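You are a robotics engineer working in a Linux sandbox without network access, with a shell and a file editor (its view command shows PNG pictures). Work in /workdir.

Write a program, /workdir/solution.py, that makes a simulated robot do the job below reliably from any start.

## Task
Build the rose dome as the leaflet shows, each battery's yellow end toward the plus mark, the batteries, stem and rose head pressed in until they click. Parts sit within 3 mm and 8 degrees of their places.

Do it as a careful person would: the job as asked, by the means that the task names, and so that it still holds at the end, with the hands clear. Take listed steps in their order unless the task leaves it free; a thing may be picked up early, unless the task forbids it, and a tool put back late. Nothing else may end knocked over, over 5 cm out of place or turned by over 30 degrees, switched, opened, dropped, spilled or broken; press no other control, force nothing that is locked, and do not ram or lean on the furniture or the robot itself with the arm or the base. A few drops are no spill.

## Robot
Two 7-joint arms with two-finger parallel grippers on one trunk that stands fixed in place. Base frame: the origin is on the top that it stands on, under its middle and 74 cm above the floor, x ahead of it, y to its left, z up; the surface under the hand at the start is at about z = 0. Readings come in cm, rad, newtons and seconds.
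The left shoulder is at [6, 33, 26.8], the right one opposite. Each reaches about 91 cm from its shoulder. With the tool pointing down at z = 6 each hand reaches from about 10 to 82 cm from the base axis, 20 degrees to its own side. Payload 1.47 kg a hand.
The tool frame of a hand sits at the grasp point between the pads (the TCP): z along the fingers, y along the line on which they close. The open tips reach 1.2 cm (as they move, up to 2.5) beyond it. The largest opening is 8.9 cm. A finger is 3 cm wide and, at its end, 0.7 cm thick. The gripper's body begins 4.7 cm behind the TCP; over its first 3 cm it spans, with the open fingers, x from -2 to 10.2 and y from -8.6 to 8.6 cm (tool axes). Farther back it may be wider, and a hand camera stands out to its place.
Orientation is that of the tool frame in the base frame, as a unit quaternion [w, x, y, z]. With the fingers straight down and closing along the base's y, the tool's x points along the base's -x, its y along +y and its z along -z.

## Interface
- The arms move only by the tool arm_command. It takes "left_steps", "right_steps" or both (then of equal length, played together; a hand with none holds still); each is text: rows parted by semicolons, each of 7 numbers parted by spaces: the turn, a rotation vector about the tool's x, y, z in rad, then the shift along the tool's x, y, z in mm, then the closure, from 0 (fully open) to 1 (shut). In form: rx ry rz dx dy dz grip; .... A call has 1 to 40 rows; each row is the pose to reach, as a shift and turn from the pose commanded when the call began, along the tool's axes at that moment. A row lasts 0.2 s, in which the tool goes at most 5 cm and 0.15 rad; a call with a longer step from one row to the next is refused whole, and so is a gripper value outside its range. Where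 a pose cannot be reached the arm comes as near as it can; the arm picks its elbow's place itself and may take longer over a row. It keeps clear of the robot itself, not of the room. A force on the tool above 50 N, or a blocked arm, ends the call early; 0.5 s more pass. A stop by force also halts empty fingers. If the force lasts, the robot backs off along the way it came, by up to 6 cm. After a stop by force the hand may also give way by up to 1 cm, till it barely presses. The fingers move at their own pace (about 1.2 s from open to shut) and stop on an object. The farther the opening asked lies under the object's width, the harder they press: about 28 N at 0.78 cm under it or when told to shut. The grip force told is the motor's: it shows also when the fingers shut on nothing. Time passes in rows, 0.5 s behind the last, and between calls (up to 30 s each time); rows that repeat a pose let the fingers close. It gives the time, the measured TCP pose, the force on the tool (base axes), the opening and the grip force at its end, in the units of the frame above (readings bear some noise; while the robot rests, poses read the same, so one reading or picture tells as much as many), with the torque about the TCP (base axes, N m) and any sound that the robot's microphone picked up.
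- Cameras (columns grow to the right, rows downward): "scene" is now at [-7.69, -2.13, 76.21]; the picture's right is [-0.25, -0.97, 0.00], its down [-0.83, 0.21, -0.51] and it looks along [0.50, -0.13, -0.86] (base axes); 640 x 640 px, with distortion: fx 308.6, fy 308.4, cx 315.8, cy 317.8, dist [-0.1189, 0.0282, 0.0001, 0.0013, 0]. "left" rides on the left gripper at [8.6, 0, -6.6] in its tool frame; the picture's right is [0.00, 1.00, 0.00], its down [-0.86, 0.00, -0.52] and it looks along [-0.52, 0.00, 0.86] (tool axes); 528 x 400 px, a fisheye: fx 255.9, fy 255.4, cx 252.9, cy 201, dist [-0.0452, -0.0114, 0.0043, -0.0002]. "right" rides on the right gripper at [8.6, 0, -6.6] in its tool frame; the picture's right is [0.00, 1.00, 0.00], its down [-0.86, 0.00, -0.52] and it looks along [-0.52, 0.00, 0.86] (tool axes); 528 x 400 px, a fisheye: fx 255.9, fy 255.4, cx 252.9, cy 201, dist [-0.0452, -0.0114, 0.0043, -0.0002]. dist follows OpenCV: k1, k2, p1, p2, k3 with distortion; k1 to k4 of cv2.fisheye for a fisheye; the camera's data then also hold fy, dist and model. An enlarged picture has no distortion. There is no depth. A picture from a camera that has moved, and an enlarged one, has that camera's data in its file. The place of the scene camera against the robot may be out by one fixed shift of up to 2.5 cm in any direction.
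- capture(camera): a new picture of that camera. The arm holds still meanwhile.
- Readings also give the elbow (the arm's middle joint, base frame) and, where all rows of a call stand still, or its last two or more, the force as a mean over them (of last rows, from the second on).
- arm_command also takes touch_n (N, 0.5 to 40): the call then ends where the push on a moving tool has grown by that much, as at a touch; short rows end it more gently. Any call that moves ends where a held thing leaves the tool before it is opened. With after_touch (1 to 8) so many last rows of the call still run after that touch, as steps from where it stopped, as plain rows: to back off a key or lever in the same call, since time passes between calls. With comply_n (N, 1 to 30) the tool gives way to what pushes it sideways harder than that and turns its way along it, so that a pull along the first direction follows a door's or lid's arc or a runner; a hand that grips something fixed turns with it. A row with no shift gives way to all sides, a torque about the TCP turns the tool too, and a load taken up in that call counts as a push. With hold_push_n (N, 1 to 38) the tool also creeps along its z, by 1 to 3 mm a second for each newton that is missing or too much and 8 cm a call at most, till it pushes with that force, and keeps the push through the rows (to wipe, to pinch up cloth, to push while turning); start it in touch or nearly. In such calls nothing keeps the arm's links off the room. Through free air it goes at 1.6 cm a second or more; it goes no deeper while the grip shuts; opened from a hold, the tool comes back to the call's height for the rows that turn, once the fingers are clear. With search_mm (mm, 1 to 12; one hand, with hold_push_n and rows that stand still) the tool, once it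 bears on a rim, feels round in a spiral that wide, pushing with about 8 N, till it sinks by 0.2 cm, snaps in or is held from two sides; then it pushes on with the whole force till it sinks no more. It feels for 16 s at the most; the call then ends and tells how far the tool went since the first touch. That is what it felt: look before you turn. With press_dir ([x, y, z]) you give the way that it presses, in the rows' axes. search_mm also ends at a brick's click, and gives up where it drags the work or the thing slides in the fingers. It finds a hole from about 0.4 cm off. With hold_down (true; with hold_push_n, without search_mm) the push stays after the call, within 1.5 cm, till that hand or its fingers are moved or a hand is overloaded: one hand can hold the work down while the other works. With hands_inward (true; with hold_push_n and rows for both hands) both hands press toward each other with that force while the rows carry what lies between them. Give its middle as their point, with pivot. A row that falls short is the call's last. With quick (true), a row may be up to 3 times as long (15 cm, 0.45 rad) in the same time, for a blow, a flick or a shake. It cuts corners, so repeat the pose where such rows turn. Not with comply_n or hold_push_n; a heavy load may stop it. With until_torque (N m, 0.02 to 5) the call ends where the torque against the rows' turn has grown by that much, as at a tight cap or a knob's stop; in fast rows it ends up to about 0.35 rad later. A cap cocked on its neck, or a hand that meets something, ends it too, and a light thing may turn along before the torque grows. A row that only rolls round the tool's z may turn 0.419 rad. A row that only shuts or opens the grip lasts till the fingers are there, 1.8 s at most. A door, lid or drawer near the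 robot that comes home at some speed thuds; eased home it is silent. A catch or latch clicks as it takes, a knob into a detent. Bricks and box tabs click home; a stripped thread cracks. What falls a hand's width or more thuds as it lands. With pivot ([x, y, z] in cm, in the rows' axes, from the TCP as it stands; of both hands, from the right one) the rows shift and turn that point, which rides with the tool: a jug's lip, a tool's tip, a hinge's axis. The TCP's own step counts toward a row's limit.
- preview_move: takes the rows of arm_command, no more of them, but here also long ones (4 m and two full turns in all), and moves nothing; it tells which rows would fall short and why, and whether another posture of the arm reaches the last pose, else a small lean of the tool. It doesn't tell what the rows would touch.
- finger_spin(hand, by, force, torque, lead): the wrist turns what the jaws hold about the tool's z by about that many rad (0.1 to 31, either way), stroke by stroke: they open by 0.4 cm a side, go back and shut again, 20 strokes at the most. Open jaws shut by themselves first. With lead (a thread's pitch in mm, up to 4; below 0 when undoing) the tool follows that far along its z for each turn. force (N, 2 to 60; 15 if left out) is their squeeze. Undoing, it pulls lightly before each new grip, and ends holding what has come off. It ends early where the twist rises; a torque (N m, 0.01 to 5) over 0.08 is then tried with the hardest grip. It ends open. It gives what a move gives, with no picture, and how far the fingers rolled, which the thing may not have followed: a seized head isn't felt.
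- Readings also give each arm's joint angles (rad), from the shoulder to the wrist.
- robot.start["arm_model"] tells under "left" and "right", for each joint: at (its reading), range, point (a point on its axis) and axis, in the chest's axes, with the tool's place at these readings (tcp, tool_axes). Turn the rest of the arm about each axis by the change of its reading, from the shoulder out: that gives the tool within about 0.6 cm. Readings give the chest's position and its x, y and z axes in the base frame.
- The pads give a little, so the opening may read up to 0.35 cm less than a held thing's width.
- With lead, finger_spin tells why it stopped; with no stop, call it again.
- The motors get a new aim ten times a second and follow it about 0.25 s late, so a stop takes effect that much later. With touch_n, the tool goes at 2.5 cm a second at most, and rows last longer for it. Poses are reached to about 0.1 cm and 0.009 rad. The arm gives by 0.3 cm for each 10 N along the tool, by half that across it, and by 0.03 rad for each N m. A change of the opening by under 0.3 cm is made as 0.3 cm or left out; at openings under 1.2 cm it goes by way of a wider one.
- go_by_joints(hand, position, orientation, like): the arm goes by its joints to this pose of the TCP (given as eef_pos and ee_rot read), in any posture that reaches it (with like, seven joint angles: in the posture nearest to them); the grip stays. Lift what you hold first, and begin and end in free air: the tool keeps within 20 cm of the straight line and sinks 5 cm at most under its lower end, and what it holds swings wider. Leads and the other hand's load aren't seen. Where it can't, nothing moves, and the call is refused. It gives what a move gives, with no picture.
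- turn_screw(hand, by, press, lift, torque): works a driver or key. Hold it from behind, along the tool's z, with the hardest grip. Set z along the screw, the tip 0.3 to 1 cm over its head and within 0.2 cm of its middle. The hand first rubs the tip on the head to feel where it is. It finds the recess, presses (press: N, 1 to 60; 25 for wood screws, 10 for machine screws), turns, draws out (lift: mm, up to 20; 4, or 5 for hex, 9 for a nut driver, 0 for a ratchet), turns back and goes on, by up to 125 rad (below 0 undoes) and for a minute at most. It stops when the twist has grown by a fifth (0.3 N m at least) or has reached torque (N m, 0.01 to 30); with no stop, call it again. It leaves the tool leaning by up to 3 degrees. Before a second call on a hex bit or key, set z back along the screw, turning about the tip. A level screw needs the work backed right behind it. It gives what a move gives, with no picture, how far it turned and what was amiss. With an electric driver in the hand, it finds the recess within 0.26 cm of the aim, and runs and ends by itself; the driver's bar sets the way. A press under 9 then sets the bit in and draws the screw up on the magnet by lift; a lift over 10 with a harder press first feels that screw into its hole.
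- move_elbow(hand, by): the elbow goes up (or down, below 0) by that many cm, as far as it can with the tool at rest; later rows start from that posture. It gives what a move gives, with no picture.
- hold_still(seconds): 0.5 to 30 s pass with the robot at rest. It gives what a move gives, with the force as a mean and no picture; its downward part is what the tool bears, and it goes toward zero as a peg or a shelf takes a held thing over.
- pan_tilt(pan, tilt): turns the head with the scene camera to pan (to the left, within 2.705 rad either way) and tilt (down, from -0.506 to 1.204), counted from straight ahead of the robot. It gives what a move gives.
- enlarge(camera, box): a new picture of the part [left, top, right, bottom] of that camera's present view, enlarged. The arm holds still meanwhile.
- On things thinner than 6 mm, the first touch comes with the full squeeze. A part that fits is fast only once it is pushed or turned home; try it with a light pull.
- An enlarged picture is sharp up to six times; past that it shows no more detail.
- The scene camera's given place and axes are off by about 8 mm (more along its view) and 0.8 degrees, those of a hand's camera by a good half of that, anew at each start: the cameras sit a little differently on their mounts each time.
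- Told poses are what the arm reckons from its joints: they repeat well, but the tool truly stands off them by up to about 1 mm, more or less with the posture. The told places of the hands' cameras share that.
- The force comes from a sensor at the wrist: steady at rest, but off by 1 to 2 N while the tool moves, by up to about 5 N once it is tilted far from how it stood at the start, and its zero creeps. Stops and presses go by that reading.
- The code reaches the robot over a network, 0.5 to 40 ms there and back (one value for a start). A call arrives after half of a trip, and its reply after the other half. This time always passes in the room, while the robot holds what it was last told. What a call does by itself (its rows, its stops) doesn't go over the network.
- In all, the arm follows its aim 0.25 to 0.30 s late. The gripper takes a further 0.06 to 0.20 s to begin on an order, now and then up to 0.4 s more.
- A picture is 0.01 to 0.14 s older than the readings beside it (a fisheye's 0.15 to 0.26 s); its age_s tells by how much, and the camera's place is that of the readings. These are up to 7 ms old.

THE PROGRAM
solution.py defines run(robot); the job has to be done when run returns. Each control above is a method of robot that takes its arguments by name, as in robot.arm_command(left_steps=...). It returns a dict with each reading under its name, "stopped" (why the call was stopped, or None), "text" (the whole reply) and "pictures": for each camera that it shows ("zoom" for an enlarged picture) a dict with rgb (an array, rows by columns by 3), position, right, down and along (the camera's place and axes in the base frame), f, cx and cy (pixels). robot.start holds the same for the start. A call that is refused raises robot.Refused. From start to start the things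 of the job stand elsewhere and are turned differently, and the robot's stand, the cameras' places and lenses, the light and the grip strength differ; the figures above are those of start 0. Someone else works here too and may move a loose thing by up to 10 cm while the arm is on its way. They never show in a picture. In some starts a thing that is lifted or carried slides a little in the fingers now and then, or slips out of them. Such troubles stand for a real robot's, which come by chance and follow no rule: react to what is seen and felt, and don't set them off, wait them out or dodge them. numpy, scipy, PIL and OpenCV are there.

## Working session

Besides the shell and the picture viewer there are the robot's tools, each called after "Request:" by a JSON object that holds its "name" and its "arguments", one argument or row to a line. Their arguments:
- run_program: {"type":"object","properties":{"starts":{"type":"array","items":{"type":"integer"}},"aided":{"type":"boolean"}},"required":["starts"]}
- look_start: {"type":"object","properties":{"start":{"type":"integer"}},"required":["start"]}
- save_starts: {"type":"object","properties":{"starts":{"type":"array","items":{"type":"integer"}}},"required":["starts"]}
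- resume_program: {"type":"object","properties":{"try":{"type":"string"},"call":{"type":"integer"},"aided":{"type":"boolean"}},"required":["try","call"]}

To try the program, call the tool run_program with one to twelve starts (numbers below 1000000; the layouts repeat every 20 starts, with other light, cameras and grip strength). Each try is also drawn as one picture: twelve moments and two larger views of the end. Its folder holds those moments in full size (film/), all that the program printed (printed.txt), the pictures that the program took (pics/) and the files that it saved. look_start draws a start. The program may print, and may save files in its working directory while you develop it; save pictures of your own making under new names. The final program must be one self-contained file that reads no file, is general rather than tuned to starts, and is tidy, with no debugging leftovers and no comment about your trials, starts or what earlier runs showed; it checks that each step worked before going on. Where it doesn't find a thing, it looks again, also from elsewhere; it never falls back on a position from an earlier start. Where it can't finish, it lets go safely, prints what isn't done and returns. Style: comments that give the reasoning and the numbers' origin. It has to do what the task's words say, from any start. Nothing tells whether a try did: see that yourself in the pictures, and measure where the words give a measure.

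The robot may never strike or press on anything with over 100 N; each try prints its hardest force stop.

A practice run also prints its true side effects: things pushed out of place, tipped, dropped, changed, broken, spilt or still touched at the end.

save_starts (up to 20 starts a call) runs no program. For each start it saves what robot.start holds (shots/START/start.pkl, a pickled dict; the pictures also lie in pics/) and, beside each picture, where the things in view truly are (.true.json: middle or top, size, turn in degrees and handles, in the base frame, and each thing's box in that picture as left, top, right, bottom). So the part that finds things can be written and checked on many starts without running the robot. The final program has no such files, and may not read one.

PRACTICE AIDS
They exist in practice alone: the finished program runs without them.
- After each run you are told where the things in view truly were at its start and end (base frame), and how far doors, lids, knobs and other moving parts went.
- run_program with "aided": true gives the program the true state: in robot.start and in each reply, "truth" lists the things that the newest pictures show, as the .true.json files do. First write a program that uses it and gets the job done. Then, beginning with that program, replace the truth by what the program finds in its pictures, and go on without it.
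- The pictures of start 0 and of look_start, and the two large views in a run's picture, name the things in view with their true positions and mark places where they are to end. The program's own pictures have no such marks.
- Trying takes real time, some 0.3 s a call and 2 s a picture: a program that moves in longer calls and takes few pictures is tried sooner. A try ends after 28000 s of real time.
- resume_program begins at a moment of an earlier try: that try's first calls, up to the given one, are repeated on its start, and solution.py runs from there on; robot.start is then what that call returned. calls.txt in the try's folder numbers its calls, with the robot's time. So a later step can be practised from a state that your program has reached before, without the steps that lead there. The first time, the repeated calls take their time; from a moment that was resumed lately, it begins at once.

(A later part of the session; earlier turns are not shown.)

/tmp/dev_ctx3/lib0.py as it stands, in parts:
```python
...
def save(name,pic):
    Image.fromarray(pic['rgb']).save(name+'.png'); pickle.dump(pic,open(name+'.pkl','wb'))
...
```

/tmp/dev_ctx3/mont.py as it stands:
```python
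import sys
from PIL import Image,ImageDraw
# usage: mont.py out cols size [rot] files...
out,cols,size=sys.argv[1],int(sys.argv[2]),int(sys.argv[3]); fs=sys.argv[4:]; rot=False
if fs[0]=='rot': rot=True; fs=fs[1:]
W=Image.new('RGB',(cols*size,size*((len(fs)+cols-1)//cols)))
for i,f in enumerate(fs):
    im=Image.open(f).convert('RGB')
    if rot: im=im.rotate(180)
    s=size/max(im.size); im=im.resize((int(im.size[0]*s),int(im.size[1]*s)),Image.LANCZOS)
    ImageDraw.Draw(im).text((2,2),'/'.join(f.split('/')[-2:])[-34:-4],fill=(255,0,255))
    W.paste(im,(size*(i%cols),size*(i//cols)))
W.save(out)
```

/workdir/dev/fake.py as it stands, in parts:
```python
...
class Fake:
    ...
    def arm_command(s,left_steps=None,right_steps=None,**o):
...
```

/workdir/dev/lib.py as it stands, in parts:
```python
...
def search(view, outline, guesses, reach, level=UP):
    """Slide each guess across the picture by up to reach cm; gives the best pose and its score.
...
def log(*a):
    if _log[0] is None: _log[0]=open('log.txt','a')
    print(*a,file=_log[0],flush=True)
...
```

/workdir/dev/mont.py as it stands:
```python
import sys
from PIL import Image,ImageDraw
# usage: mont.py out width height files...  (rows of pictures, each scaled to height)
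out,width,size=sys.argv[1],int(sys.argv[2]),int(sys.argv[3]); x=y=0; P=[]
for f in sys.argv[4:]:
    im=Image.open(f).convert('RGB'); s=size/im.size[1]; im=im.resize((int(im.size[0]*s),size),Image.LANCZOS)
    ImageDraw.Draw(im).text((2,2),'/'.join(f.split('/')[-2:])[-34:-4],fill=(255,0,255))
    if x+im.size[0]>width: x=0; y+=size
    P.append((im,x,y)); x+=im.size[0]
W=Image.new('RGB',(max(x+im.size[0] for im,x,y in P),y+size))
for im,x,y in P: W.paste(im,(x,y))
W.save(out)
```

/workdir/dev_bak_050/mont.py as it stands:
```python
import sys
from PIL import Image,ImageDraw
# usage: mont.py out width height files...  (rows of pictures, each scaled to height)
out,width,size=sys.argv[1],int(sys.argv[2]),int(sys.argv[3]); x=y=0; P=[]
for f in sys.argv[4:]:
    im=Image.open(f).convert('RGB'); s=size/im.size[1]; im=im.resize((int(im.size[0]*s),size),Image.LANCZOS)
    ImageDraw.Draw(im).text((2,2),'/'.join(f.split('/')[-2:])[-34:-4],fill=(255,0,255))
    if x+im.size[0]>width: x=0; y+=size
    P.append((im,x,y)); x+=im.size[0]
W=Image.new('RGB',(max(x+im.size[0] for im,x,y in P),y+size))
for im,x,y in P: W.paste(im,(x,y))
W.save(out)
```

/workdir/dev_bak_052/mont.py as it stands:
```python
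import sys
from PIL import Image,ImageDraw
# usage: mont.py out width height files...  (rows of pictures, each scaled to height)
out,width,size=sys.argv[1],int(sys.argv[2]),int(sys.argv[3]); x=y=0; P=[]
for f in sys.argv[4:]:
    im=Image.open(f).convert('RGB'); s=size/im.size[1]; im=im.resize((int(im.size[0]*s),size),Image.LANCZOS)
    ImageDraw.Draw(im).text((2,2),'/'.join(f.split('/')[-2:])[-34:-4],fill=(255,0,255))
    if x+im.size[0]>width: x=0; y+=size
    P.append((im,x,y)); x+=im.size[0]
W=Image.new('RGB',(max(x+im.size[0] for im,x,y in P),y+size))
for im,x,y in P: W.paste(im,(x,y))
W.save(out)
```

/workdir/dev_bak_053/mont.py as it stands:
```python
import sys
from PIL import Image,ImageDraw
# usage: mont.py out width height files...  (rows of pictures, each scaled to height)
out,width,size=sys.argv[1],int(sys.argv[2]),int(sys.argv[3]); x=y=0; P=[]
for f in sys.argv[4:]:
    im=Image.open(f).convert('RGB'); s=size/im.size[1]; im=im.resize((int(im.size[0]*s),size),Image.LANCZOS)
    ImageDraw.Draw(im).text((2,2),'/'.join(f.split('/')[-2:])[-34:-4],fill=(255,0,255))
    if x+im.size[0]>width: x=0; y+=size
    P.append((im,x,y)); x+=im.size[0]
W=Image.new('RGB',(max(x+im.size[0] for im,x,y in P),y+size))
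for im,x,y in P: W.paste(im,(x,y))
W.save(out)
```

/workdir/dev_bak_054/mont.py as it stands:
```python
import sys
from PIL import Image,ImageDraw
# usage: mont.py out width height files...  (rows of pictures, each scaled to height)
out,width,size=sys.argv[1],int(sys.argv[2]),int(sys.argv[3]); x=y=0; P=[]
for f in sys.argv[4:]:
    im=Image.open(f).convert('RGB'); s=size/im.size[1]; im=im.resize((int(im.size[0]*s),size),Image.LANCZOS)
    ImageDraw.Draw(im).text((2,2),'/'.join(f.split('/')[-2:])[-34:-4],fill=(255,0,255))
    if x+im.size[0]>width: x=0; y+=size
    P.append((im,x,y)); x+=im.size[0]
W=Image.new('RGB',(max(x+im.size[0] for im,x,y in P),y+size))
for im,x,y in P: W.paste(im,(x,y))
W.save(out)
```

```bash
cd /workdir && cat dev/y_dev.py; sed -n '/def bow_outline/,/^def [a-z_]*(/p' dev/d_parts.py; cat dev/f_table.py
```

```text
# dev helpers
import pickle, time, sys
from PIL import Image
np.set_printoptions(precision=2,suppress=True,linewidth=220,legacy='1.25')
_log=[None,0,time.process_time()]
def log(*a):
    if _log[0] is None: _log[0]=open('log.txt','a')
    print(*a,file=_log[0],flush=True)
def keep(name,view):
    d={k:((v.p,v.R) if isinstance(v,Pose) else v) for k,v in view.__dict__.items() if k not in('shades','rgb')}
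    Image.fromarray(view.rgb).save(name+'.png'); pickle.dump(d,open(name+'.pkl','wb'))
def load(name):
    v=View.__new__(View); d=pickle.load(open(name,'rb'))
    v.__dict__={k:(Pose(*x) if k in('told','camera','tool') and x is not None else x) for k,x in d.items()}; v.__dict__.setdefault('gap',8.88); v.__dict__.setdefault('load',())
    if 'rgb' not in d: v.rgb=np.array(Image.open(name[:-4]+'.png').convert('RGB'))
    return v
def draw(view,pose,outline,name=None,im=None,col=(255,0,255)):
    im=view.rgb.copy() if im is None else im
    for u in in_picture(view,pose,outline)[1]: cv2.circle(im,(int(round(u[0]*16)),int(round(u[1]*16))),20,col,-1,cv2.LINE_AA,4)
    if name: Image.fromarray(im).save(name+'.png')
    return im
def show(name,views,marks):
    _log[1]+=1; name='%03d_%s'%(_log[1],name.split()[-1] if ' ' not in name else name.split('_')[0]+'_'+name.split()[-1])
    views=views if isinstance(views,list) else [views]; ims=[]
    for k,v in enumerate(views):
        keep(f'v{name}{k}',v); im=v.rgb.copy()
        for j,(p,o) in enumerate(marks): draw(v,p,o,im=im,col=((255,0,255),(0,255,255))[j%2])
        ims.append(cv2.resize(im,(528,528)))
    Image.fromarray(np.hstack(ims)).save(f's{name}.jpg',quality=85); pickle.dump([(p.p,p.R) for p,_ in marks],open(f'm{name}.pkl','wb')); log('  [%s cpu %.0f]'%(name,time.process_time()-_log[2]))
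def log_things(c):
    log('things',[(t.name.split()[-1],t.pose and t.place.round(1).tolist()) for t in c.things])
def _pp(p): return p and (p.p,p.R)
def checkpoint(j,part):
    k=j.parts.index(part)
    pickle.dump(dict(clock=j.last['clock'],yaw=j.base_yaw,things=[(_pp(t.pose),_pp(t.seat),t.last_place) for t in j.things],
        hands=[(_pp(h.mount),_pp(h.camera),_pp(h.aim),h.closure) for h in j.hands]),open(f'cp{k}.pkl','wb'))
def resumed(j):
    import glob,os
    if j.last['clock']<1: return False
    d=pickle.load(open('/workdir/resume.pkl','rb')); P=lambda x:x and Pose(*x)
    for t,(a,b,c) in zip(j.things,d['things']): t.pose,t.seat,t.last_place=P(a),P(b),c
    for h,(a,b,c,e) in zip(j.hands,d['hands']): h.mount,h.camera,h.aim,h.closure=P(a),P(b),P(c),e
    j.base_yaw=d['yaw']; j.blind=False; j.calibrated=True; return True

import os
def start_no():
    try: return int(os.getcwd().split('start')[-1].split('/')[0])
    except Exception: return -1
def true_of(j,part,near,hand):
    T=[t for t in j.robot.capture(camera='scene').get('truth',[])+j.robot.capture(camera=hand.name).get('truth',[]) if t['name'].split()[-1]==part.name.split()[-1]]
    return min(T,key=lambda t:length((np.array(t['centre'])-near)[:2]),default=None)
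def shake_off(j,hand,rnd,side=4.5,tilt=.6):
    part=hand.part; hand.glide(hand.aim*Pose([0,rnd.uniform(-side,side),0]))
    c=hand.aim(hand.held.p); w=unit(rnd.normal(size=3)*[1,1,0])*rnd.uniform(.3,1)*tilt*(not part.heavy)
    ends=[(Pose(c,rot(rot(a*UP)@w))*hand.aim.shifted(-c)).shifted(.7*UP) for a in ROUND]
    cost=hand.postures([[hand.aim,hand.aim.toward(e,.5),e] for e in ends],hand.gap)[0]
    if np.isfinite(cost.min()): hand.go([[ends[rnd.choice(np.flatnonzero(np.isfinite(cost)))]]])
    hand.part=None; part.last_place=c
    hand.closure=float(np.clip(1-(hand.gap+1.5)/FULL_GAP,0,1)); v=rnd.normal(size=3)*[.35,.35,0]
    hand.send([hand.aim.shifted(v*k) for k in range(1,5)]); log('DROPPED',part.name,c,w); return c
def experiment(j):
    import traceback
    n=start_no(); log('start',n,os.getcwd())
    if 2000<=n<3000: return forced(j,n)
    if not 1000<=n<2000: return False
    rnd=np.random.default_rng(n); j.survey(); P=j.parts
    def truth(part,hand):
        t=true_of(j,part,part.last_place,hand); log('TRUE',part.name,t and (t['centre'],t['tilt'])); return t
    f0=j.find
    def find(part):
        try: f0(part)
        finally: truth(part,j.hands[int(part.last_place[1]<0)])
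    j.find=find
    for k in [(5,7,10,4),(6,3,5,4),(10,7,6,3),(3,10,4,5)][n//100%4]:
      part=P[k]
      try:
        log('=====',part.name,j.last['clock'])
        for _ in range(3):
            hand=j.take(part,j.ways_aside)
            if hand is None: log('TROUBLE no take'); break
            hand.go([[w[0].shifted(rnd.uniform(4,12)*UP)*hand.held.inverse()] for w in j.ways_aside(part,3) if abs(w[0].p[1])<42])
            c=shake_off(j,hand,rnd,1,1.5); j.let_go(); j.find(part)
            if part.pose.tilt>.6: break
        for _ in range(3):
            try:
                j.let_go()
                if part.pose is None: j.find(part)
                if part is j.stem:
                    j.build_in(part); truth(part,j.builder[0])
                else: j.stand_up(part)
                log('TROUBLE none: RECOVERED',part.name); break
            except Trouble as e:
                log('TROUBLE',repr(e))
                if isinstance(e,Lost): j.record(part,None)
      except Exception as e: log('TROUBLE',traceback.format_exc()[-600:]); j.let_go()
    return True

def forced(j,n):
    """Whole build with forced drops; parts chosen by the hundreds digit."""
    rnd=np.random.default_rng(n); P=j.parts; g=n//100%10
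    todo={0:[4,5,6,10],1:[0,3,5,7],2:[1,4,7,8],3:[2,3,6,10],4:[4,5],5:[3,6,7,10]}.get(g) or list(rnd.choice([0,1,2,3,4,5,6,7,8,10],4,replace=False))
    p0,f0,b0=j.put_in,j.find,j.build_in
    def truth(part):
        t=true_of(j,part,part.last_place,j.hands[int(part.last_place[1]<0)]); log('TRUE',part.name,t and (t['centre'],t['tilt']))
    def find(part):
        try: f0(part)
        finally: truth(part)
    def put_in(hand):
        part=hand.part; k=P.index(part)
        if k not in todo: return p0(hand)
        todo.remove(k); now=hand.aim*hand.held; s=min(rnd.uniform(0,1.15),1)*(k!=10 or .6); z=max(now.p[2],6)+s*(j.build_top()+4-6)*(k!=10 or .6)
        c=at_height(now.p+s*(j.base.place-now.p),z)
        hand.go([[upright(c+d*UP,a)*Pose(R=now.R)*hand.held.inverse()] for a in ROUND for d in (0,6)],[d for a in ROUND for d in (0,6)])
        shake_off(j,hand,rnd,.1,1.5*(k!=2 or .3)); raise Lost(part,'was dropped')
    def build_in(part):
        if j.last['clock']>2600: raise j.robot.Refused('dev time is up')
        b0(part)
    j.find,j.put_in,j.build_in=find,put_in,build_in
    return False
def verdict(j):
    T=j.robot.capture(camera='scene').get('truth',[]); B=[t for t in T if t['name'].endswith('base')]
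    if not B: return
    B=B[0]; out=[]
    for t in T:
        nm=t['name'].split()[-1]; per={'ring':45,'pair':180,'trio':120,'star':72,'bow':180,'battery':360}.get(nm)
        if per or nm in('cover','stem','head','dome'):
            out.append('%s z%.1f%s%s'%(nm,t['centre'][2],' y%d'%wrap(t['yaw']-B['yaw'],per) if per else ' d%.1f'%length(np.subtract(t['centre'],B['centre'])[:2]),' t%d'%t['tilt'] if t['tilt']>1 and nm!='battery' else ''))
    log('VERDICT',', '.join(out))
def bow_outline(eye):
    """Its ring and two flat tails; the loops, along x, look different from every side."""
    return np.vstack([tube(1.39, BOW_R, 1.16, RED, eye), TAILS])


def socket_outline(eye):
# ---------------------------------------------------------------- what is known of the table

# The top, the wall behind it, and the mast of the scene camera: foot, neck, bar and leaning post.
ROOM = [lambda points: points[..., 2], lambda points: 76 - points[..., 0],
        cylinder([0, 0], 5, 4.5), cylinder([0, 0], 3.5, 8), block(Pose([-1, 0, 8.7]), np.array([7, 1.8, 1.2])),
        block(Pose([-9.5, 0, 45], rot(-0.26 * Y)), np.array([1.2, 1, 37]))]
FEET = np.array([[6, 33], [6, -33], [0, 0]])   # of the arms and of the mast


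def unseen(points):
    """While the tall things are not found, they may be anywhere but right at the arms' feet."""
    at_foot = length(points[..., None, :2] - FEET[:2]).min(-1) < 15
    return np.where(at_foot, 50.0, points[..., 2] - LEAFLET_TOP - 0.5)


def clutter(leaflet_y, points):
    """Other things stand in the table's far corners and on desks beside it.

    The table is 128 cm wide, with the leaflet near its middle.
    """
    x, y, z = points[..., 0], points[..., 1] - leaflet_y, points[..., 2]
    corners = np.maximum.reduce([63.5 - x, 44 - np.abs(y - 10), z - 12])
    return np.minimum(corners, np.maximum(72 - np.abs(y - 4), z - 22))


class Table:
    """The things and where they were last seen."""

    def __init__(self):
        self.leaflet, self.boards, self.base, self.parts = Leaflet(), make_boards(), Base(), make_parts()
        self.cover, self.ring, self.stem = self.parts[2:5]
        self.leaves, self.rose, self.dome = self.parts[5:8], *self.parts[8:10]
        # Plain shapes are looked for last, when the others have claimed their places.
        self.things = [self.leaflet, *self.boards, self.base]
        self.things += [self.parts[i] for i in (2, 8, 9, 10, 0, 1, 5, 6, 3, 7, 4)]
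        self.blind = True     # a tall thing may stand anywhere
        self.base_yaw = 0.0   # kept for when the cover hides the marks that show it

    def built(self):
        return [self.base] + [part for part in self.parts if part.seat is not None]

    def obstacles(self, ignore=()):
        known = [thing for thing in self.things if thing.pose and thing not in ignore]
        return (ROOM + [partial(clutter, self.leaflet.last_place[1])] + [unseen] * self.blind
                + [distance for thing in known for distance in thing.obstacles()])

    def record(self, thing, pose):
        """Note a thing's pose; what is built into the base goes with the base."""
        thing.pose = pose
        if pose:
            thing.last_place = thing.place
        if thing is self.base:
            self.base_yaw = pose.yaw if pose else self.base_yaw
            for part in self.built()[1:]:
                part.pose = pose and pose * part.seat
        board = self.boards[0]
        if thing is self.stem and pose and board.pose and board.pose.inverse()(pose.p)[0] > 0:
            board.pose = board.pose * upright([0, 0, 0], np.pi)   # the stem tells its ends apart

    def on_base(self, thing):
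        return bool(self.base.pose and length((thing.place - self.base.place)[:2]) < 4)

    def floor(self, p):
        """The height of what a thing at p stands on."""
        tops = [board.half[2] for board in self.boards
                if board.pose and (np.abs(board.pose.inverse()(p))[:2] < board.half[:2]).all()]
        if self.base.pose:
            out = length((p - self.base.place)[:2])
            steps = (PLINTH_R, PLINTH_TOP), (5.3, DECK + 2.4 * bool(self.cover.seat))
            tops += [top for radius, top in steps if out < radius]
        return max(tops, default=0.0)

    def plausible(self, thing, p, view=None):
        """False out of reach, where it was looked for in vain, and behind the leaflet, which shows the parts too."""
        if not -5 < p[0] < 75.5 or length(p[:2] - FEET).min() < 5.5:
            return False
        if sum(length((p - miss)[:2]) < 1.5 for miss in thing.misses) > 1:
            return False
        if thing is self.leaflet:
            return p[0] > 35 and abs(p[1]) < 35
        if abs(p[1] - self.leaflet.last_place[1] - 4) > 66 or clutter(self.leaflet.last_place[1], p) < 0.5:
            return False
        if view is None or self.leaflet.pose is None:
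            return True
        return self.leaflet.obstacles()[0](p + np.linspace(0.02, 1, 40)[:, None] * (view.camera.p - p)).min() > -0.3

    def vacant(self, thing, p):
        """Whether no other thing has been seen where this one would stand; only the base may have loose parts on it."""
        rivals = [self.cover, self.dome] if thing is self.base else self.things
        return not any(other is not thing and other.pose and other.seat is None and other.core and thing.core
                       and length((other.place - p)[:2]) < other.core + thing.core - 0.5 for other in rivals)

    def strays(self, part, view):
        """The places of patches of the part's colour that no other part explains."""
        tint = view.shades @ part.tint
        table = cv2.resize(ndimage.median_filter(tint[4::8, 4::8], 17), tint.shape[::-1])   # the light is uneven
        marked = np.uint8(ndimage.binary_opening(tint - table > 0.3))
        for other in self.parts:
            if other is not part and other.pose and not other.clear and (other.tint is part.tint or other is self.rose):
                for *middle, radius in other.spheres(other.pose):
                    at = view.pixels(np.array(middle))
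                    cv2.circle(marked, (int(at[0]), int(at[1])), int((radius + 0.8) * view.scale(middle)), 0, -1)
        _, _, stats, middles = cv2.connectedComponentsWithStats(cv2.dilate(marked, np.ones((3, 3))))
        # Lying on edge it shows about a tenth of the disc that it would fill.
        disc, places = np.pi * (part.solid[:, 3] + length(part.solid[:, :3] - part.solid[:, :3].mean(0))).max() ** 2, []
        for area, ray in zip(stats[1:, cv2.CC_STAT_AREA], view.rays(middles[1:])):
            place = view.camera.p
            for height in (1.0, None):
                place = view.camera.p + ray * ((height or self.floor(place) + 1) - view.camera.p[2]) / ray[2]
            share = area / view.scale(place) ** 2 / disc
            if 0.04 < share < 1.5 and view.shows(place) and self.plausible(part, place, view):
                places.append(place)
        return places

    def edgewise(self, view):
        """Where the ring may stand on its edge: at pale bars with no known thing in the line of sight."""
        known = ROOM[2:] + [distance for thing in self.things if thing.pose and thing not in self.boards
                            for distance in thing.obstacles()]
        places = [pose(2.2 * UP) for pose, score in scan(view, self.ring.bar, ROUND[:12] * 2 / 3, view.camera.p,
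                                                         25, 0.2, 30) if score > 0.42]
        sights = [place + np.linspace(-0.05, 0.6, 27)[:, None] * (view.camera.p - place) for place in places]
        return [place for place, sight in zip(places, sights)
                if self.plausible(self.ring, place) and min(distance(sight).min() for distance in known) > 1]

    def looks(self, thing):
        """The thing as it shows from above at this stage of the build."""
        if thing is self.base and self.cover.seat:
            return self.base.domed if self.dome.seat else self.base.covered
        return thing

    def spot(self, thing, views, near=None, radius=34.0, strict=1.0):
        """Scan the views for a thing, near a place or under each camera; records it if it is seen."""
        shown = self.looks(thing)
        plan = turned(Pose(thing.raised * UP), shown.plan)
        hits = [(score, pose, view) for view in views
                for pose, score in scan(view, plan, shown.yaws(), view.camera.p if near is None else near,
                                        radius, shown.pitch)
                if score > 0.6 * shown.sure and self.plausible(thing, pose.p, view) and self.vacant(thing, pose.p)]

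        def merit(hit):
            """A second view that agrees settles close calls."""
            same = [score for score, pose, view in hits if view is not hit[2] and length(pose.p - hit[1].p) < 2.5]
            return hit[0] + 0.15 * max(same, default=0)
        sure = [hit for hit in hits if hit[0] >= strict * shown.sure]
        if not sure:
            return False
        _, pose, view = max(sure, key=merit)
        # On a board, it is nearer to the camera along the same line of sight.
        higher = max(0, self.floor(pose.p) - thing.raised) if thing.core and thing is not self.base else 0
        sight = view.camera.p - pose.p - plan[:, 2].mean() * UP
        pose = pose.shifted(higher * sight / sight[2] + thing.raised * UP)
        self.record(thing, thing.from_scan(pose, view) if shown is thing else upright(pose.p, self.base_yaw))
        return True

    def refresh(self, view, things):
        """Bring up to date those things that the view should show; gives what is no longer to be seen."""
        missing = []
        for thing in things:
            if thing.pose and not thing.askew and (thing is self.base or self.vacant(thing, thing.place)):
                place = thing.place
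                edges = upright(at_height(place, thing.raised), thing.pose.yaw)(self.looks(thing).plan[:, :3])
                if view.shows(edges).mean() > 0.85:
                    # Someone may have moved it by up to 10 cm; if not, a fainter trace in its place will do.
                    if not any(self.spot(thing, [view], place, *how) for how in ((2.5,), (13,), (1.5, 0.65))):
                        missing.append(thing)
                    elif length((thing.place - place)[:2]) > 1.5: log("MOVED", thing.name, place, thing.place)   #D
        return missing
```

```bash
cd /workdir && cat > /tmp/bowturn.py <<'EOF'
import glob,re
for f in sorted(glob.glob('runs/*/log.txt')):
    L=open(f).read().split('\n'); part=None; lastplan=None; lasttrue=None; out=[]
    for i,l in enumerate(L):
        if l.startswith('====='): part=l.split()[1:-1]
        if l.startswith('plan '): lastplan=l
        if l.startswith('TRUE'): lasttrue=l
        if l.startswith('turned over'):
            nxt=next((x for x in L[i:] if x.startswith('TRUE')),'')
            m=re.search(r"\[\(([^)]*)\)",lastplan)
            out.append((' '.join(part),lasttrue and lasttrue.split(',')[-1],m and m.group(1).split(',')[1:3],l[12:17],l.split()[-1],nxt.split(',')[-1]))
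    if out:
        print(f)
        for o in out[:9]: print('   ',*o)
EOF
python3 /tmp/bowturn.py
```

```text
runs/048_start1008/log.txt
    sepal star  178) [" 'r'", ' -0.4'] 99.97 2.14]  178)
    light ring TRUE light ring None [" 'r'", ' -0.4'] 99.50 2.25]  90)
runs/048_start1113/log.txt
    light ring  180) [" 'l'", ' 0.85'] 99.66 ]  90)
    bow  144) [" 'r'", ' -1.1'] 59.60 3.22]  144)
    bow  144) [" 'r'", ' -1.1'] 59.92 2.96]  144)
    bow  144) [" 'r'", ' -1.1'] 59.75 3.26]  144)
    bow  144) [" 'r'", ' -1.1'] 59.67 ]  0)
    leaf pair  178) [" 'r'", ' -0.55'] 99.97 2.02]  178)
runs/049_start2108/log.txt
    leaf pair  178) [" 'r'", ' -0.4'] 108.6 2.28]  178)
    leaf pair  178) [" 'l'", ' -0.65'] 94.14 2.05]  178)
    leaf pair  178) [" 'r'", ' -0.65'] 94.22 ]  178)
    leaf pair  178) [" 'r'", ' -0.65'] 93.82 2.17]  178)
    leaf pair  178) [" 'r'", ' -0.65'] 94.05 2.15]  178)
    leaf pair  178) [" 'r'", ' -0.65'] 93.73 2.14]  178)
    leaf pair  178) [" 'r'", ' -0.65'] 93.79 2.12]  178)
    leaf pair  178) [" 'r'", ' -0.65'] 93.59 2.16]  178)
    leaf pair  178) [" 'r'", ' -0.65'] 93.78 2.16]  178)
runs/049_start2310/log.txt
    leaf trio  180) [" 'r'", ' -0.65'] 85.50 ]  180)
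    leaf trio  180) [" 'r'", ' -0.65'] 85.41 2.29]  49)
    bow  144) [" 'r'", ' -1.1'] 54.05 ]  0)
runs/049_start2319/log.txt
    light ring  180) [" 'l'", ' -0.55'] 91.27 2.25]  90)
    bow  144) [" 'l'", ' -1.1'] 53.92 3.27]  0)
runs/051_start2401/log.txt
    leaf pair  178) [" 'l'", ' -0.65'] 85.58 ]  178)
    leaf pair  178) [" 'l'", ' -0.65'] 85.64 2.33]  178)
    leaf pair  178) [" 'l'", ' -0.65'] 85.43 2.28]  178)
    leaf pair  178) [" 'l'", ' -0.65'] 85.63 2.28]  178)
    leaf pair  178) [" 'l'", ' -0.65'] 85.59 2.29]  178)
    leaf pair  178) [" 'l'", ' -0.65'] 85.59 2.25]  178)
    leaf pair  178) [" 'l'", ' -0.65'] 85.71 2.28]  178)
    leaf pair  178) [" 'l'", ' -0.65'] 85.46 2.28]  71)
runs/051_start2504/log.txt
    bow  144) [" 'r'", ' 1.4'] 51.21 4.16]  90)
runs/051_start2505/log.txt
    leaf trio  180) [" 'r'", ' -0.65'] 85.71 2.24]  51)
    sepal star  178) [" 'l'", ' -0.65'] 85.70 2.26]  178)
    sepal star  178) [" 'l'", ' -0.65'] 85.07 2.26]  0)
runs/051_start2509/log.txt
    sepal star  178) [" 'l'", ' -0.55'] 91.08 2.28]  178)
    sepal star  178) [" 'r'", ' -0.65'] 85.29 2.31]  178)
    sepal star  178) [" 'r'", ' -0.65'] 85.27 2.23]  0)
runs/054_start2427/log.txt
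    leaf pair  178) [" 'l'", ' -0.65'] 76.68 3.47]  178)
    leaf pair  178) [" 'l'", ' -0.65'] 76.93 3.49]  178)
    leaf pair  178) [" 'l'", ' -0.65'] 76.81 3.47]  71)
runs/054_start2428/log.txt
    leaf pair  178) [" 'l'", ' -0.65'] 68.43 5.27]  178)
    leaf pair  178) [" 'r'", ' -0.65'] 76.98 3.55]  66)
runs/054_start2521/log.txt
    light ring TRUE light ring None [" 'r'", ' -0.55'] 73.78 5.76]  90)
runs/054_start2523/log.txt
    sepal star  178) [" 'l'", ' 1.1'] 68.12 ]  0)
runs/054_start2530/log.txt
    light ring  23) [" 'l'", ' -1.1'] 42.71 5.85]  90)
runs/055_start2108/log.txt
    leaf pair  178) [" 'l'", ' -0.65'] 76.66 ]  66)
    sepal star  178) [" 'l'", ' -0.55'] 73.82 5.83]  0)
runs/055_start2136/log.txt
    sepal star  178) [" 'r'", ' -0.65'] 67.92 5.71]  178)
    sepal star  178) [" 'r'", ' -0.55'] 74.03 5.84]  0)
runs/055_start2137/log.txt
    light ring TRUE light ring None [" 'l'", ' -0.55'] 73.98 5.59]  90)
runs/055_start2319/log.txt
    light ring TRUE light ring None [" 'l'", ' -0.55'] 73.95 ]  90)
    leaf pair  178) [" 'l'", ' -0.55'] 73.83 5.44]  178)
    leaf pair  178) [" 'r'", ' -0.65'] 76.78 3.51]  66)
    leaf trio  167) [" 'l'", ' -0.8'] 59.80 5.76]  0)
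runs/055_start2346/log.txt
    light ring  156) [" 'r'", ' -0.8'] 59.75 ]  0)
runs/055_start2530/log.txt
    bow  144) [" 'l'", ' -1.1'] 42.59 6.12]  144)
    bow  144) [" 'l'", ' -1.1'] 42.66 6.11]  144)
    bow  144) [" 'r'", ' -1.1'] 42.44 6.15]  144)
    bow  144) [" 'r'", ' -1.1'] 42.55 ]  144)
runs/055_start2532/log.txt
    light ring  180) [" 'r'", ' -0.55'] 73.83 5.65]  0)
runs/055_start2533/log.txt
    leaf trio  180) [" 'r'", ' -0.65'] 68.52 ]  50)
    bow  144) [" 'r'", ' -1.1'] 42.45 6.08]  144)
    bow  144) [" 'r'", ' -1.1'] 42.84 6.05]  144)
    bow  144) [" 'r'", ' -1.1'] 42.71 6.01]  144)
    bow  144) [" 'r'", ' -1.1'] 42.40 6.02]  144)
    bow  144) [" 'r'", ' -1.1'] 42.79 6.09]  144)
    bow  144) [" 'r'", ' -1.1'] 42.78 6.06]  144)
    bow  144) [" 'r'", ' -1.1'] 42.42 7.09]  144)
    bow  144) [" 'r'", ' -1.1'] 42.54 6.08]  144)
runs/055_start2535/log.txt
    light ring  180) [" 'r'", ' -0.65'] 68.31 5.55]  0)
    bow  144) [" 'l'", ' -1.1'] 42.74 6.09]  144)
    bow  144) [" 'r'", ' -1.1'] 42.95 6.01]  144)
    bow  144) [" 'r'", ' -1.1'] 42.66 6.04]  144)
    bow  144) [" 'r'", ' -1.1'] 42.45 6.06]  144)
    bow  144) [" 'r'", ' -1.1'] 42.60 7.07]  144)
    bow  144) [" 'r'", ' -1.1'] 42.33 6.04]  144)
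    bow  144) [" 'l'", ' -1.1'] 42.67 6.03]  144)
    bow  144) [" 'l'", ' -1.1'] 42.53 6.05]  144)
```

```bash
cd /workdir && cat dev/resume.py; wc -l runs/055_start2533/calls.txt; awk '$0 ~ /12[4-9][0-9]\./ || $0 ~ /130[0-9]\./' runs/055_start2533/calls.txt | cut -c1-170 | head -60
```

```text
# python3 dev/resume.py runs/NNN_startS k  -> call number to resume at for part k; writes resume.pkl
import sys,pickle,shutil,re
d,k=sys.argv[1:3]; shutil.copy(f'{d}/cp{k}.pkl','/workdir/resume.pkl'); c=pickle.load(open(f'{d}/cp{k}.pkl','rb'))['clock']
print(c); print(*[l[:100] for l in open(d+'/calls.txt') if (m:=re.search(r'(\d+\.\d+)',l)) and abs(float(m.group(1))-c)<1.5])
1703 runs/055_start2533/calls.txt
864 1240.8 s arm_command
865 1242.4 s arm_command
866 1246.3 s arm_command
867 1247.4 s arm_command
868 1249.2 s arm_command
869 1251.1 s go_by_joints
870 1254.0 s arm_command
871 1256.0 s go_by_joints
872 1257.1 s hold_still
873 1257.1 s enlarge
874 1258.5 s arm_command
875 1259.5 s hold_still
876 1259.5 s enlarge
877 1260.5 s arm_command
878 1262.0 s arm_command
879 1265.9 s arm_command
880 1268.0 s arm_command
881 1270.0 s arm_command
882 1275.1 s go_by_joints
883 1278.9 s arm_command
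884 1280.0 s arm_command
885 1282.8 s arm_command
886 1284.3 s arm_command
887 1286.5 s go_by_joints
888 1287.8 s go_by_joints
889 1288.9 s hold_still
890 1288.9 s enlarge
891 1290.6 s arm_command
892 1293.0 s go_by_joints
893 1294.1 s hold_still
894 1294.1 s enlarge
895 1295.5 s arm_command
896 1296.5 s hold_still
897 1296.5 s enlarge
898 1299.5 s go_by_joints
899 1300.5 s hold_still
900 1300.5 s enlarge
901 1301.9 s arm_command
902 1302.9 s hold_still
903 1302.9 s enlarge
```

```bash
cd /workdir && cp solution.py /tmp/solution_dev.py && cat > solution.py <<'EOF'
from PIL import Image
def snap(robot, name):
    Image.fromarray(robot.capture(camera='right')['pictures']['right']['rgb']).save(name+'_r.png')
    r = robot.enlarge(camera='scene', box=[370,200,530,360])
    Image.fromarray(r['pictures']['zoom']['rgb']).save(name+'_s.png')
    print(name, r['right_eef_pos'], r['right_ee_rot'], r['right_finger_gap'], [(t['centre'],t['tilt']) for t in r.get('truth',[]) if 'bow' in t['name']])
def run(robot):
    snap(robot,'a')
    robot.arm_command(right_steps='0 0 0 0 0 0 0.57')
    snap(robot,'b')
    robot.arm_command(right_steps='0 0 0 0 0 0 0.3')
    snap(robot,'c')
    robot.arm_command(right_steps='0 0 0 0 0 0 0')
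    snap(robot,'d')
EOF
```

```text
(no output)
```

Request:
{"name": "resume_program", "arguments": {
  "try": "055_start2533",
  "call": 883,
  "aided": true
}}

```text
start 2533: the program crashed; ended at 1279 s after 2 calls; force stops 0; side effects: rd bow is still touched; picture: runs/056_start2533/film.png
truly, at the start (base frame, cm): marble dome base middle [36.9, -10.9, 3.2], turned 173.0 degrees; moss cover middle [11.8, -13.3, 2.0], turned 29.0 degrees; light ring middle [55.3, 23.8, 0.6], turned 51.0 degrees; large leaf pair middle [24.6, 38.0, 0.9], turned 131.0 degrees; small leaf trio middle [30.1, 26.6, 1.9], turned -60.0 degrees; sepal star middle [63.7, 31.2, 0.6], turned 20.0 degrees; clear dome middle [56.5, -32.5, 10.4], turned 104.0 degrees; satin bow middle [37.5, -38.4, 1.4], turned 18.0 degrees; battery middle [23.2, -9.9, 0.7], turned -36.0 degrees; battery middle [26.3, 6.6, 0.7], turned -41.0 degrees; rose stem middle [43.6, 41.2, 5.1], turned -101.0 degrees; silk rose head middle [50.3, 13.3, 2.0], turned 109.0 degrees; battery rest middle [28.3, 14.5, 0.6], turned -90.0 degrees; peg board middle [38.0, 33.7, 1.4], turned -101.0 degrees; leaflet middle [66.6, -2.3, 13.3], turned -92.0 degrees
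truly, at the end (base frame, cm): marble dome base middle [36.6, -10.8, 3.2], turned 172.0 degrees; moss cover middle [36.7, -10.7, 4.4], turned 66.0 degrees; light ring middle [36.7, -10.7, 5.8], turned -8.0 degrees; large leaf pair middle [36.6, -10.8, 7.8], turned 170.0 degrees; small leaf trio middle [36.1, -10.7, 9.5], turned 171.0 degrees; sepal star middle [36.8, -10.9, 11.0], turned -45.0 degrees; clear dome middle [36.6, -10.6, 12.0], turned 140.0 degrees; satin bow middle [36.4, -32.1, 6.9], turned 45.0 degrees; battery middle [37.0, -7.9, 3.5], turned 172.0 degrees; battery middle [36.3, -13.6, 3.5], turned 173.0 degrees; rose stem middle [36.6, -10.8, 8.7], turned 177.0 degrees; silk rose head middle [36.6, -10.7, 14.7], turned 91.0 degrees; floral foam block middle [73.0, -50.8, 5.5], turned -99.0 degrees; floral foam block middle [73.8, -60.0, 5.5], turned -86.0 degrees; leaflet middle [68.3, -1.8, 13.3], turned -87.0 degrees
Traceback (most recent call last):
  File "solution.py", line 8, in run
    snap(robot,'a')
    ~~~~^^^^^^^^^^^
  File "solution.py", line 6, in snap
    print(name, r['right_eef_pos'], r['right_ee_rot'], r['right_finger_gap'], [(t['centre'],t['tilt']) for t in r.get('truth',[]) if 'bow' in t['name']])
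                ~^^^^^^^^^^^^^^^^^
KeyError: 'right_eef_pos'
```

```bash
cd /workdir && cat > solution.py <<'EOF'
from PIL import Image
def snap(robot, name):
    Image.fromarray(robot.capture(camera='right')['pictures']['right']['rgb']).save(name+'_r.png')
    r = robot.enlarge(camera='scene', box=[400,270,510,380])
    Image.fromarray(r['pictures']['zoom']['rgb']).save(name+'_s.png')
    print(name, [(t['centre'],t['tilt']) for t in r.get('truth',[]) if 'bow' in t['name']])
def run(robot):
    snap(robot,'a')
    robot.arm_command(right_steps='0 0 0 0 0 0 0.57')
    snap(robot,'b')
    robot.arm_command(right_steps='0 0 0 0 0 0 0.3')
    snap(robot,'c')
    robot.arm_command(right_steps='0 0 0 0 0 0 0')
    snap(robot,'d')
EOF
```

```text
(no output)
```

Request:
{"name": "resume_program", "arguments": {
  "try": "055_start2533",
  "call": 883,
  "aided": true
}}

```text
start 2533: the program ran to its end; ended at 1284 s after 11 calls; force stops 0; side effects: none; picture: runs/057_start2533/film.png
truly, at the start (base frame, cm): marble dome base middle [36.9, -10.9, 3.2], turned 173.0 degrees; moss cover middle [11.8, -13.3, 2.0], turned 29.0 degrees; light ring middle [55.3, 23.8, 0.6], turned 51.0 degrees; large leaf pair middle [24.6, 38.0, 0.9], turned 131.0 degrees; small leaf trio middle [30.1, 26.6, 1.9], turned -60.0 degrees; sepal star middle [63.7, 31.2, 0.6], turned 20.0 degrees; clear dome middle [56.5, -32.5, 10.4], turned 104.0 degrees; satin bow middle [37.5, -38.4, 1.4], turned 18.0 degrees; battery middle [23.2, -9.9, 0.7], turned -36.0 degrees; battery middle [26.3, 6.6, 0.7], turned -41.0 degrees; rose stem middle [43.6, 41.2, 5.1], turned -101.0 degrees; silk rose head middle [50.3, 13.3, 2.0], turned 109.0 degrees; battery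 rest middle [28.3, 14.5, 0.6], turned -90.0 degrees; peg board middle [38.0, 33.7, 1.4], turned -101.0 degrees; leaflet middle [66.6, -2.3, 13.3], turned -92.0 degrees
truly, at the end (base frame, cm): marble dome base middle [36.6, -10.8, 3.2], turned 172.0 degrees; moss cover middle [36.7, -10.7, 4.4], turned 66.0 degrees; light ring middle [36.7, -10.7, 5.8], turned -8.0 degrees; large leaf pair middle [36.6, -10.8, 7.8], turned 170.0 degrees; small leaf trio middle [36.1, -10.7, 9.5], turned 171.0 degrees; sepal star middle [36.8, -10.9, 11.0], turned -45.0 degrees; clear dome middle [36.6, -10.6, 12.0], turned 140.0 degrees; satin bow middle [35.3, -30.0, 1.4], turned 39.0 degrees; rose stem middle [36.6, -10.8, 8.7], turned 177.0 degrees; silk rose head middle [36.6, -10.7, 14.7], turned 91.0 degrees; floral foam block middle [73.0, -50.8, 5.5], turned -99.0 degrees; floral foam block middle [73.8, -60.0, 5.5], turned -86.0 degrees; leaflet middle [68.3, -1.8, 13.3], turned -87.0 degrees
a [([36.4, -32.1, 6.9], 43)]
b [([35.3, -30.0, 1.4], 144)]
c [([35.3, -30.0, 1.4], 144)]
d [([35.3, -30.0, 1.4], 144)]
```

```bash
cd /workdir/runs/057_start2533 && python3 ../../dev/mont.py /tmp/m.png 1400 450 a_r.png a_s.png b_r.png b_s.png
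```

```text
(no output)
```

View /tmp/m.png

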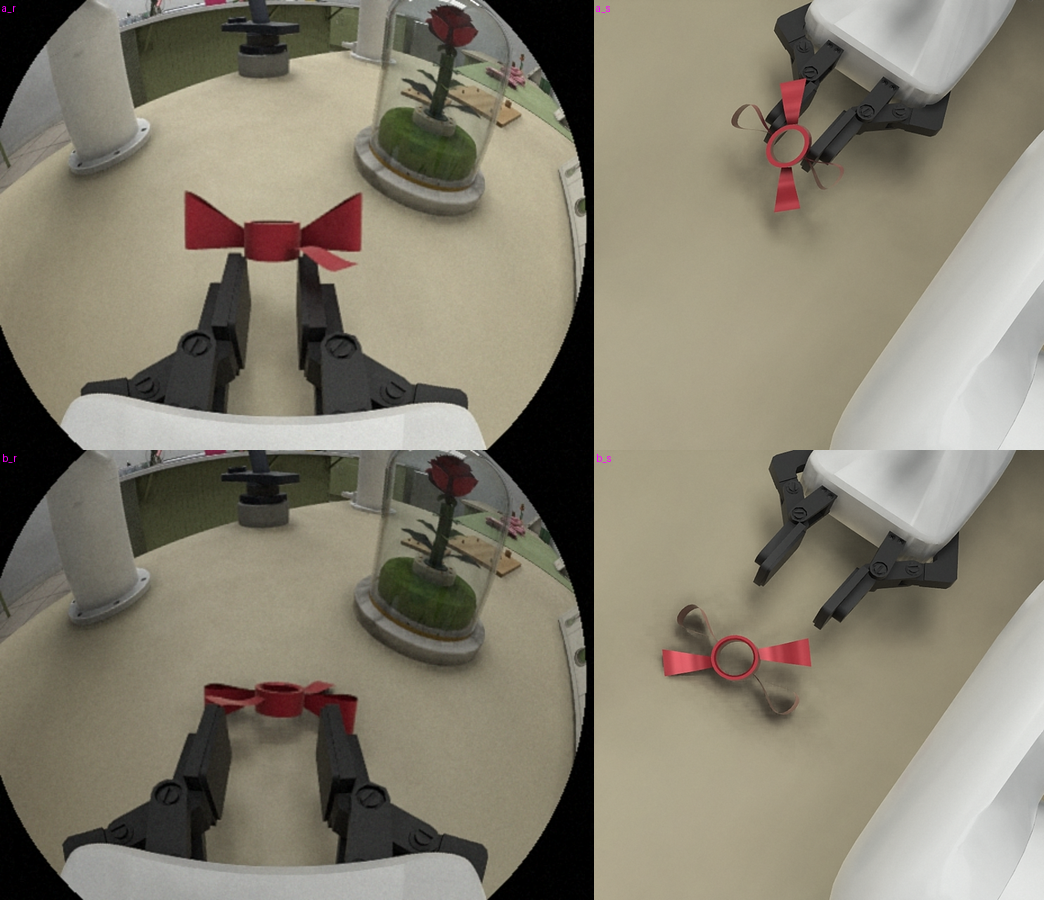

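```bash
cd /workdir && cp /tmp/solution_dev.py solution.py; grep -nE "^(=====|TROUBLE|TRUE|size up|STOP|SLIP|DROPPED|VERDICT|turned|tipped|dragged|MAKE|plan|things)" runs/055_start2532/log.txt | awk '/things/{print} f{print} /DROPPED leaf trio/{f=1}' | head -40 | cut -c1-520
```

```text
16:things [('leaflet', [57.8, -9.1, 0.0]), ('board', [47.4, 29.2, 0.0]), ('rest', [28.2, 9.9, 0.0]), ('base', [23.3, -11.5, 0.0]), ('cover', [27.9, -29.4, 0.0]), ('head', [28.7, 27.6, 2.5]), ('dome', [43.8, -21.6, 0.0]), ('bow', [18.8, -43.6, 0.0]), ('battery', [17.4, 4.8, 0.0]), ('battery', [36.1, 3.9, 0.0]), ('pair', [43.2, 26.8, 1.0]), ('trio', [39.9, 9.8, 0.0]), ('ring', [52.1, 5.0, 0.0]), ('star', [40.9, -6.4, 0.0]), ('stem', [49.9, 38.6, 1.2])]
251:TROUBLE leaf trio the leaf trio was dropped
252:===== leaf trio 771.4
259:size up leaf trio [39.6  13.41 -0.02] tilt 0 score 0.65
260:TRUE leaf trio ([40.2, 13.6, 0.9], 0)
261:plan leaf trio 75 [(1.1, 'l', -0.0, 0.66), (1.3, 'l', -0.0, 0.66), (1.5, 'l', -0.0, 0.65)]
266:plan leaf trio 81 [(1.2, 'l', -0.0, 0.69), (1.3, 'l', -0.0, 0.69), (1.6, 'l', -0.0, 0.69)]
286:===== sepal star 868.1
287:plan sepal star 100 [(1.3, 'l', -0.0, 0.64), (2.0, 'l', -0.0, 0.64), (2.0, 'l', -0.0, 0.64)]
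292:plan sepal star 94 [(1.4, 'l', -0.0, 0.64), (2.1, 'l', -0.0, 0.64), (2.1, 'l', -0.0, 0.64)]
296:DROPPED sepal star [ 25.79 -10.74  16.03] [-1.41 -0.27 -0.  ]
297:TROUBLE sepal star the sepal star was dropped
298:===== sepal star 899.2
305:size up sepal star [ 26.52 -10.3    4.92] tilt 10 score 0.36
306:TRUE sepal star ([26.5, -10.3, 5.6], 11)
307:plan sepal star 111 [(2.5, 'r', 0.22, 5.32), (2.5, 'r', 0.22, 5.25), (2.6, 'r', -0.0, 5.2)]
310:plan sepal star 111 [(2.4, 'r', 0.22, 5.32), (2.5, 'r', 0.22, 5.25), (2.6, 'r', -0.0, 5.27)]
318:TROUBLE sepal star the leaf pair sits turned on the stem
319:===== sepal star 990.8
321:MAKE WAY sepal star
322:plan sepal star 105 [(1.7, 'r', -0.0, 5.47), (1.9, 'r', -0.0, 5.4), (1.9, 'r', -0.0, 5.4)]
325:plan sepal star 106 [(1.6, 'r', -0.0, 5.47), (1.8, 'r', -0.0, 5.4), (1.9, 'r', -0.0, 5.4)]
328:plan sepal star 108 [(1.4, 'r', -0.0, 5.29), (1.9, 'r', -0.0, 5.17), (2.0, 'r', 0.22, 5.34)]
337:MAKE WAY leaf trio
338:plan leaf trio 58 [(1.5, 'r', 0.22, 9.29), (1.6, 'r', 0.22, 9.29), (2.0, 'r', 0.22, 9.29)]
341:plan leaf trio 58 [(1.5, 'r', 0.22, 9.29), (1.6, 'r', 0.22, 9.29), (1.9, 'r', -0.0, 9.26)]
344:TROUBLE sepal star the leaf trio is gone from where it was
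345:===== sepal star 1067.2
352:size up leaf trio [ 11.96 -12.24   1.71] tilt 179 score 0.60
353:TRUE leaf trio ([11.7, -11.8, 0.9], 180)
354:plan leaf pair 15 [(5.5, 'r', -0.42, 8.2), (5.9, 'l', -0.42, 8.2), (7.4, 'l', -0.42, 8.2)]
357:plan leaf pair 15 [(5.5, 'r', -0.42, 8.2), (5.9, 'l', -0.42, 8.2), (7.3, 'r', -0.42, 8.2)]
375:plan leaf trio 0 []
378:plan leaf trio 0 []
379:plan leaf trio 0 []
380:plan leaf trio 0 []
381:plan leaf trio 0 []
382:MAKE WAY leaf trio
383:plan leaf trio 0 []
386:plan leaf trio 0 []
```

```bash
cd /workdir && grep -nE "^(=====|TROUBLE|TRUE|size up|STOP|SLIP|DROPPED|VERDICT|turned|tipped|dragged|MAKE|  rests)" runs/055_start2137/log.txt | awk 'f{print} /DROPPED leaf pair/{f=1}' | head -30 | cut -c1-260; python3 dev/mont.py /tmp/m.png 1400 350 runs/055_start2137/s078_rest_pair.jpg
```

```text
247:TROUBLE leaf pair the leaf pair was dropped
248:===== leaf pair 840.5
253:  rests [(-76, 1, 0.12), (-76, 171, 0.12), (4, 64, 0.31), (-64, 24, 0.14), (-66, 26, 0.14), (-23, 36, 0.24), (-66, 153, 0.14), (-78, 156, 0.12), (-14, 152, 0.27)]
255:size up leaf pair [48.01 11.17  0.87] tilt 64 score 0.31
256:  rests [(-51, 0, 0.16), (-74, 176, 0.11), (11, 71, 0.34), (-34, 29, 0.21), (-32, 29, 0.21), (-91, 23, 0.08), (-56, 155, 0.11), (-50, 154, 0.13), (-22, 148, 0.24)]
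258:size up leaf pair [48.14 11.15  1.06] tilt 71 score 0.34
270:  rests [(-74, 6, 0.09), (-87, 178, 0.05), (-53, 76, 0.1), (-75, 25, 0.08), (-76, 24, 0.08), (-88, 30, 0.06), (-73, 147, 0.09), (-73, 147, 0.09), (-86, 154, 0.09)]
272:size up leaf pair [ 39.16 -10.69   1.04] tilt 76 score 0.10
276:  rests [(-83, 6, 0.1), (-85, 175, 0.09), (-63, 74, 0.12), (-72, 20, 0.12), (-73, 20, 0.12), (-79, 27, 0.11), (-84, 158, 0.06), (-82, 160, 0.06), (-83, 152, 0.1)]
278:size up leaf pair [ 34.79 -15.79   2.61] tilt 74 score 0.12
280:  rests [(-84, 6, 0.09), (-88, 172, 0.08), (-57, 69, 0.07), (-78, 23, 0.03), (-79, 25, 0.03), (-78, 27, 0.1), (-96, 157, 0.07), (-103, 156, 0.05), (-79, 151, 0.1)]
282:size up leaf pair [ 29.83 -15.54   2.23] tilt 69 score 0.07
283:TRUE leaf pair ([47.0, 11.2, 1.1], 50)
284:TROUBLE leaf pair the leaf pair is nowhere to be seen
285:===== leaf pair 1188.6
290:  rests [(-75, 4, 0.12), (-72, 179, 0.13), (-43, 68, 0.16), (-56, 23, 0.17), (-74, 26, 0.12), (-53, 30, 0.17), (-67, 153, 0.14), (-104, 160, 0.05), (-54, 154, 0.17)]
292:size up leaf pair [48.23 11.86  1.53] tilt 68 score 0.16
293:  rests [(-48, 2, 0.17), (-70, 175, 0.12), (11, 70, 0.34), (-34, 27, 0.21), (-34, 27, 0.21), (-89, 25, 0.09), (-53, 152, 0.12), (-44, 154, 0.15), (-32, 152, 0.22)]
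295:size up leaf pair [48.14 11.15  1.06] tilt 70 score 0.34
311:TRUE leaf pair ([47.0, 11.2, 1.1], 50)
312:TROUBLE leaf pair the leaf pair is nowhere to be seen
313:===== leaf pair 1466.8
318:  rests [(-53, 6, 0.16), (-74, 179, 0.11), (-8, 70, 0.27), (-27, 30, 0.23), (-28, 30, 0.23), (-86, 22, 0.09), (-54, 155, 0.12), (-69, 158, 0.09), (-18, 148, 0.25)]
320:size up leaf pair [48.13 11.15  1.05] tilt 70 score 0.27
336:TRUE leaf pair ([47.0, 11.2, 1.1], 50)
337:TROUBLE leaf pair the leaf pair is nowhere to be seen
338:===== leaf pair 1663.5
343:  rests [(-57, 4, 0.15), (-69, 172, 0.12), (0, 70, 0.3), (-49, 22, 0.17), (-48, 22, 0.17), (-95, 26, 0.07), (-53, 154, 0.12), (-67, 155, 0.12), (-60, 156, 0.15)]
345:size up leaf pair [47.99 11.23  0.77] tilt 70 score 0.30
353:  rests [(-89, 3, 0.09), (-87, 176, 0.09), (-95, 72, 0.05), (-81, 26, 0.1), (-86, 27, 0.09), (-95, 23, 0.07), (-80, 151, 0.11), (-92, 158, 0.08), (-84, 159, 0.09)]
```

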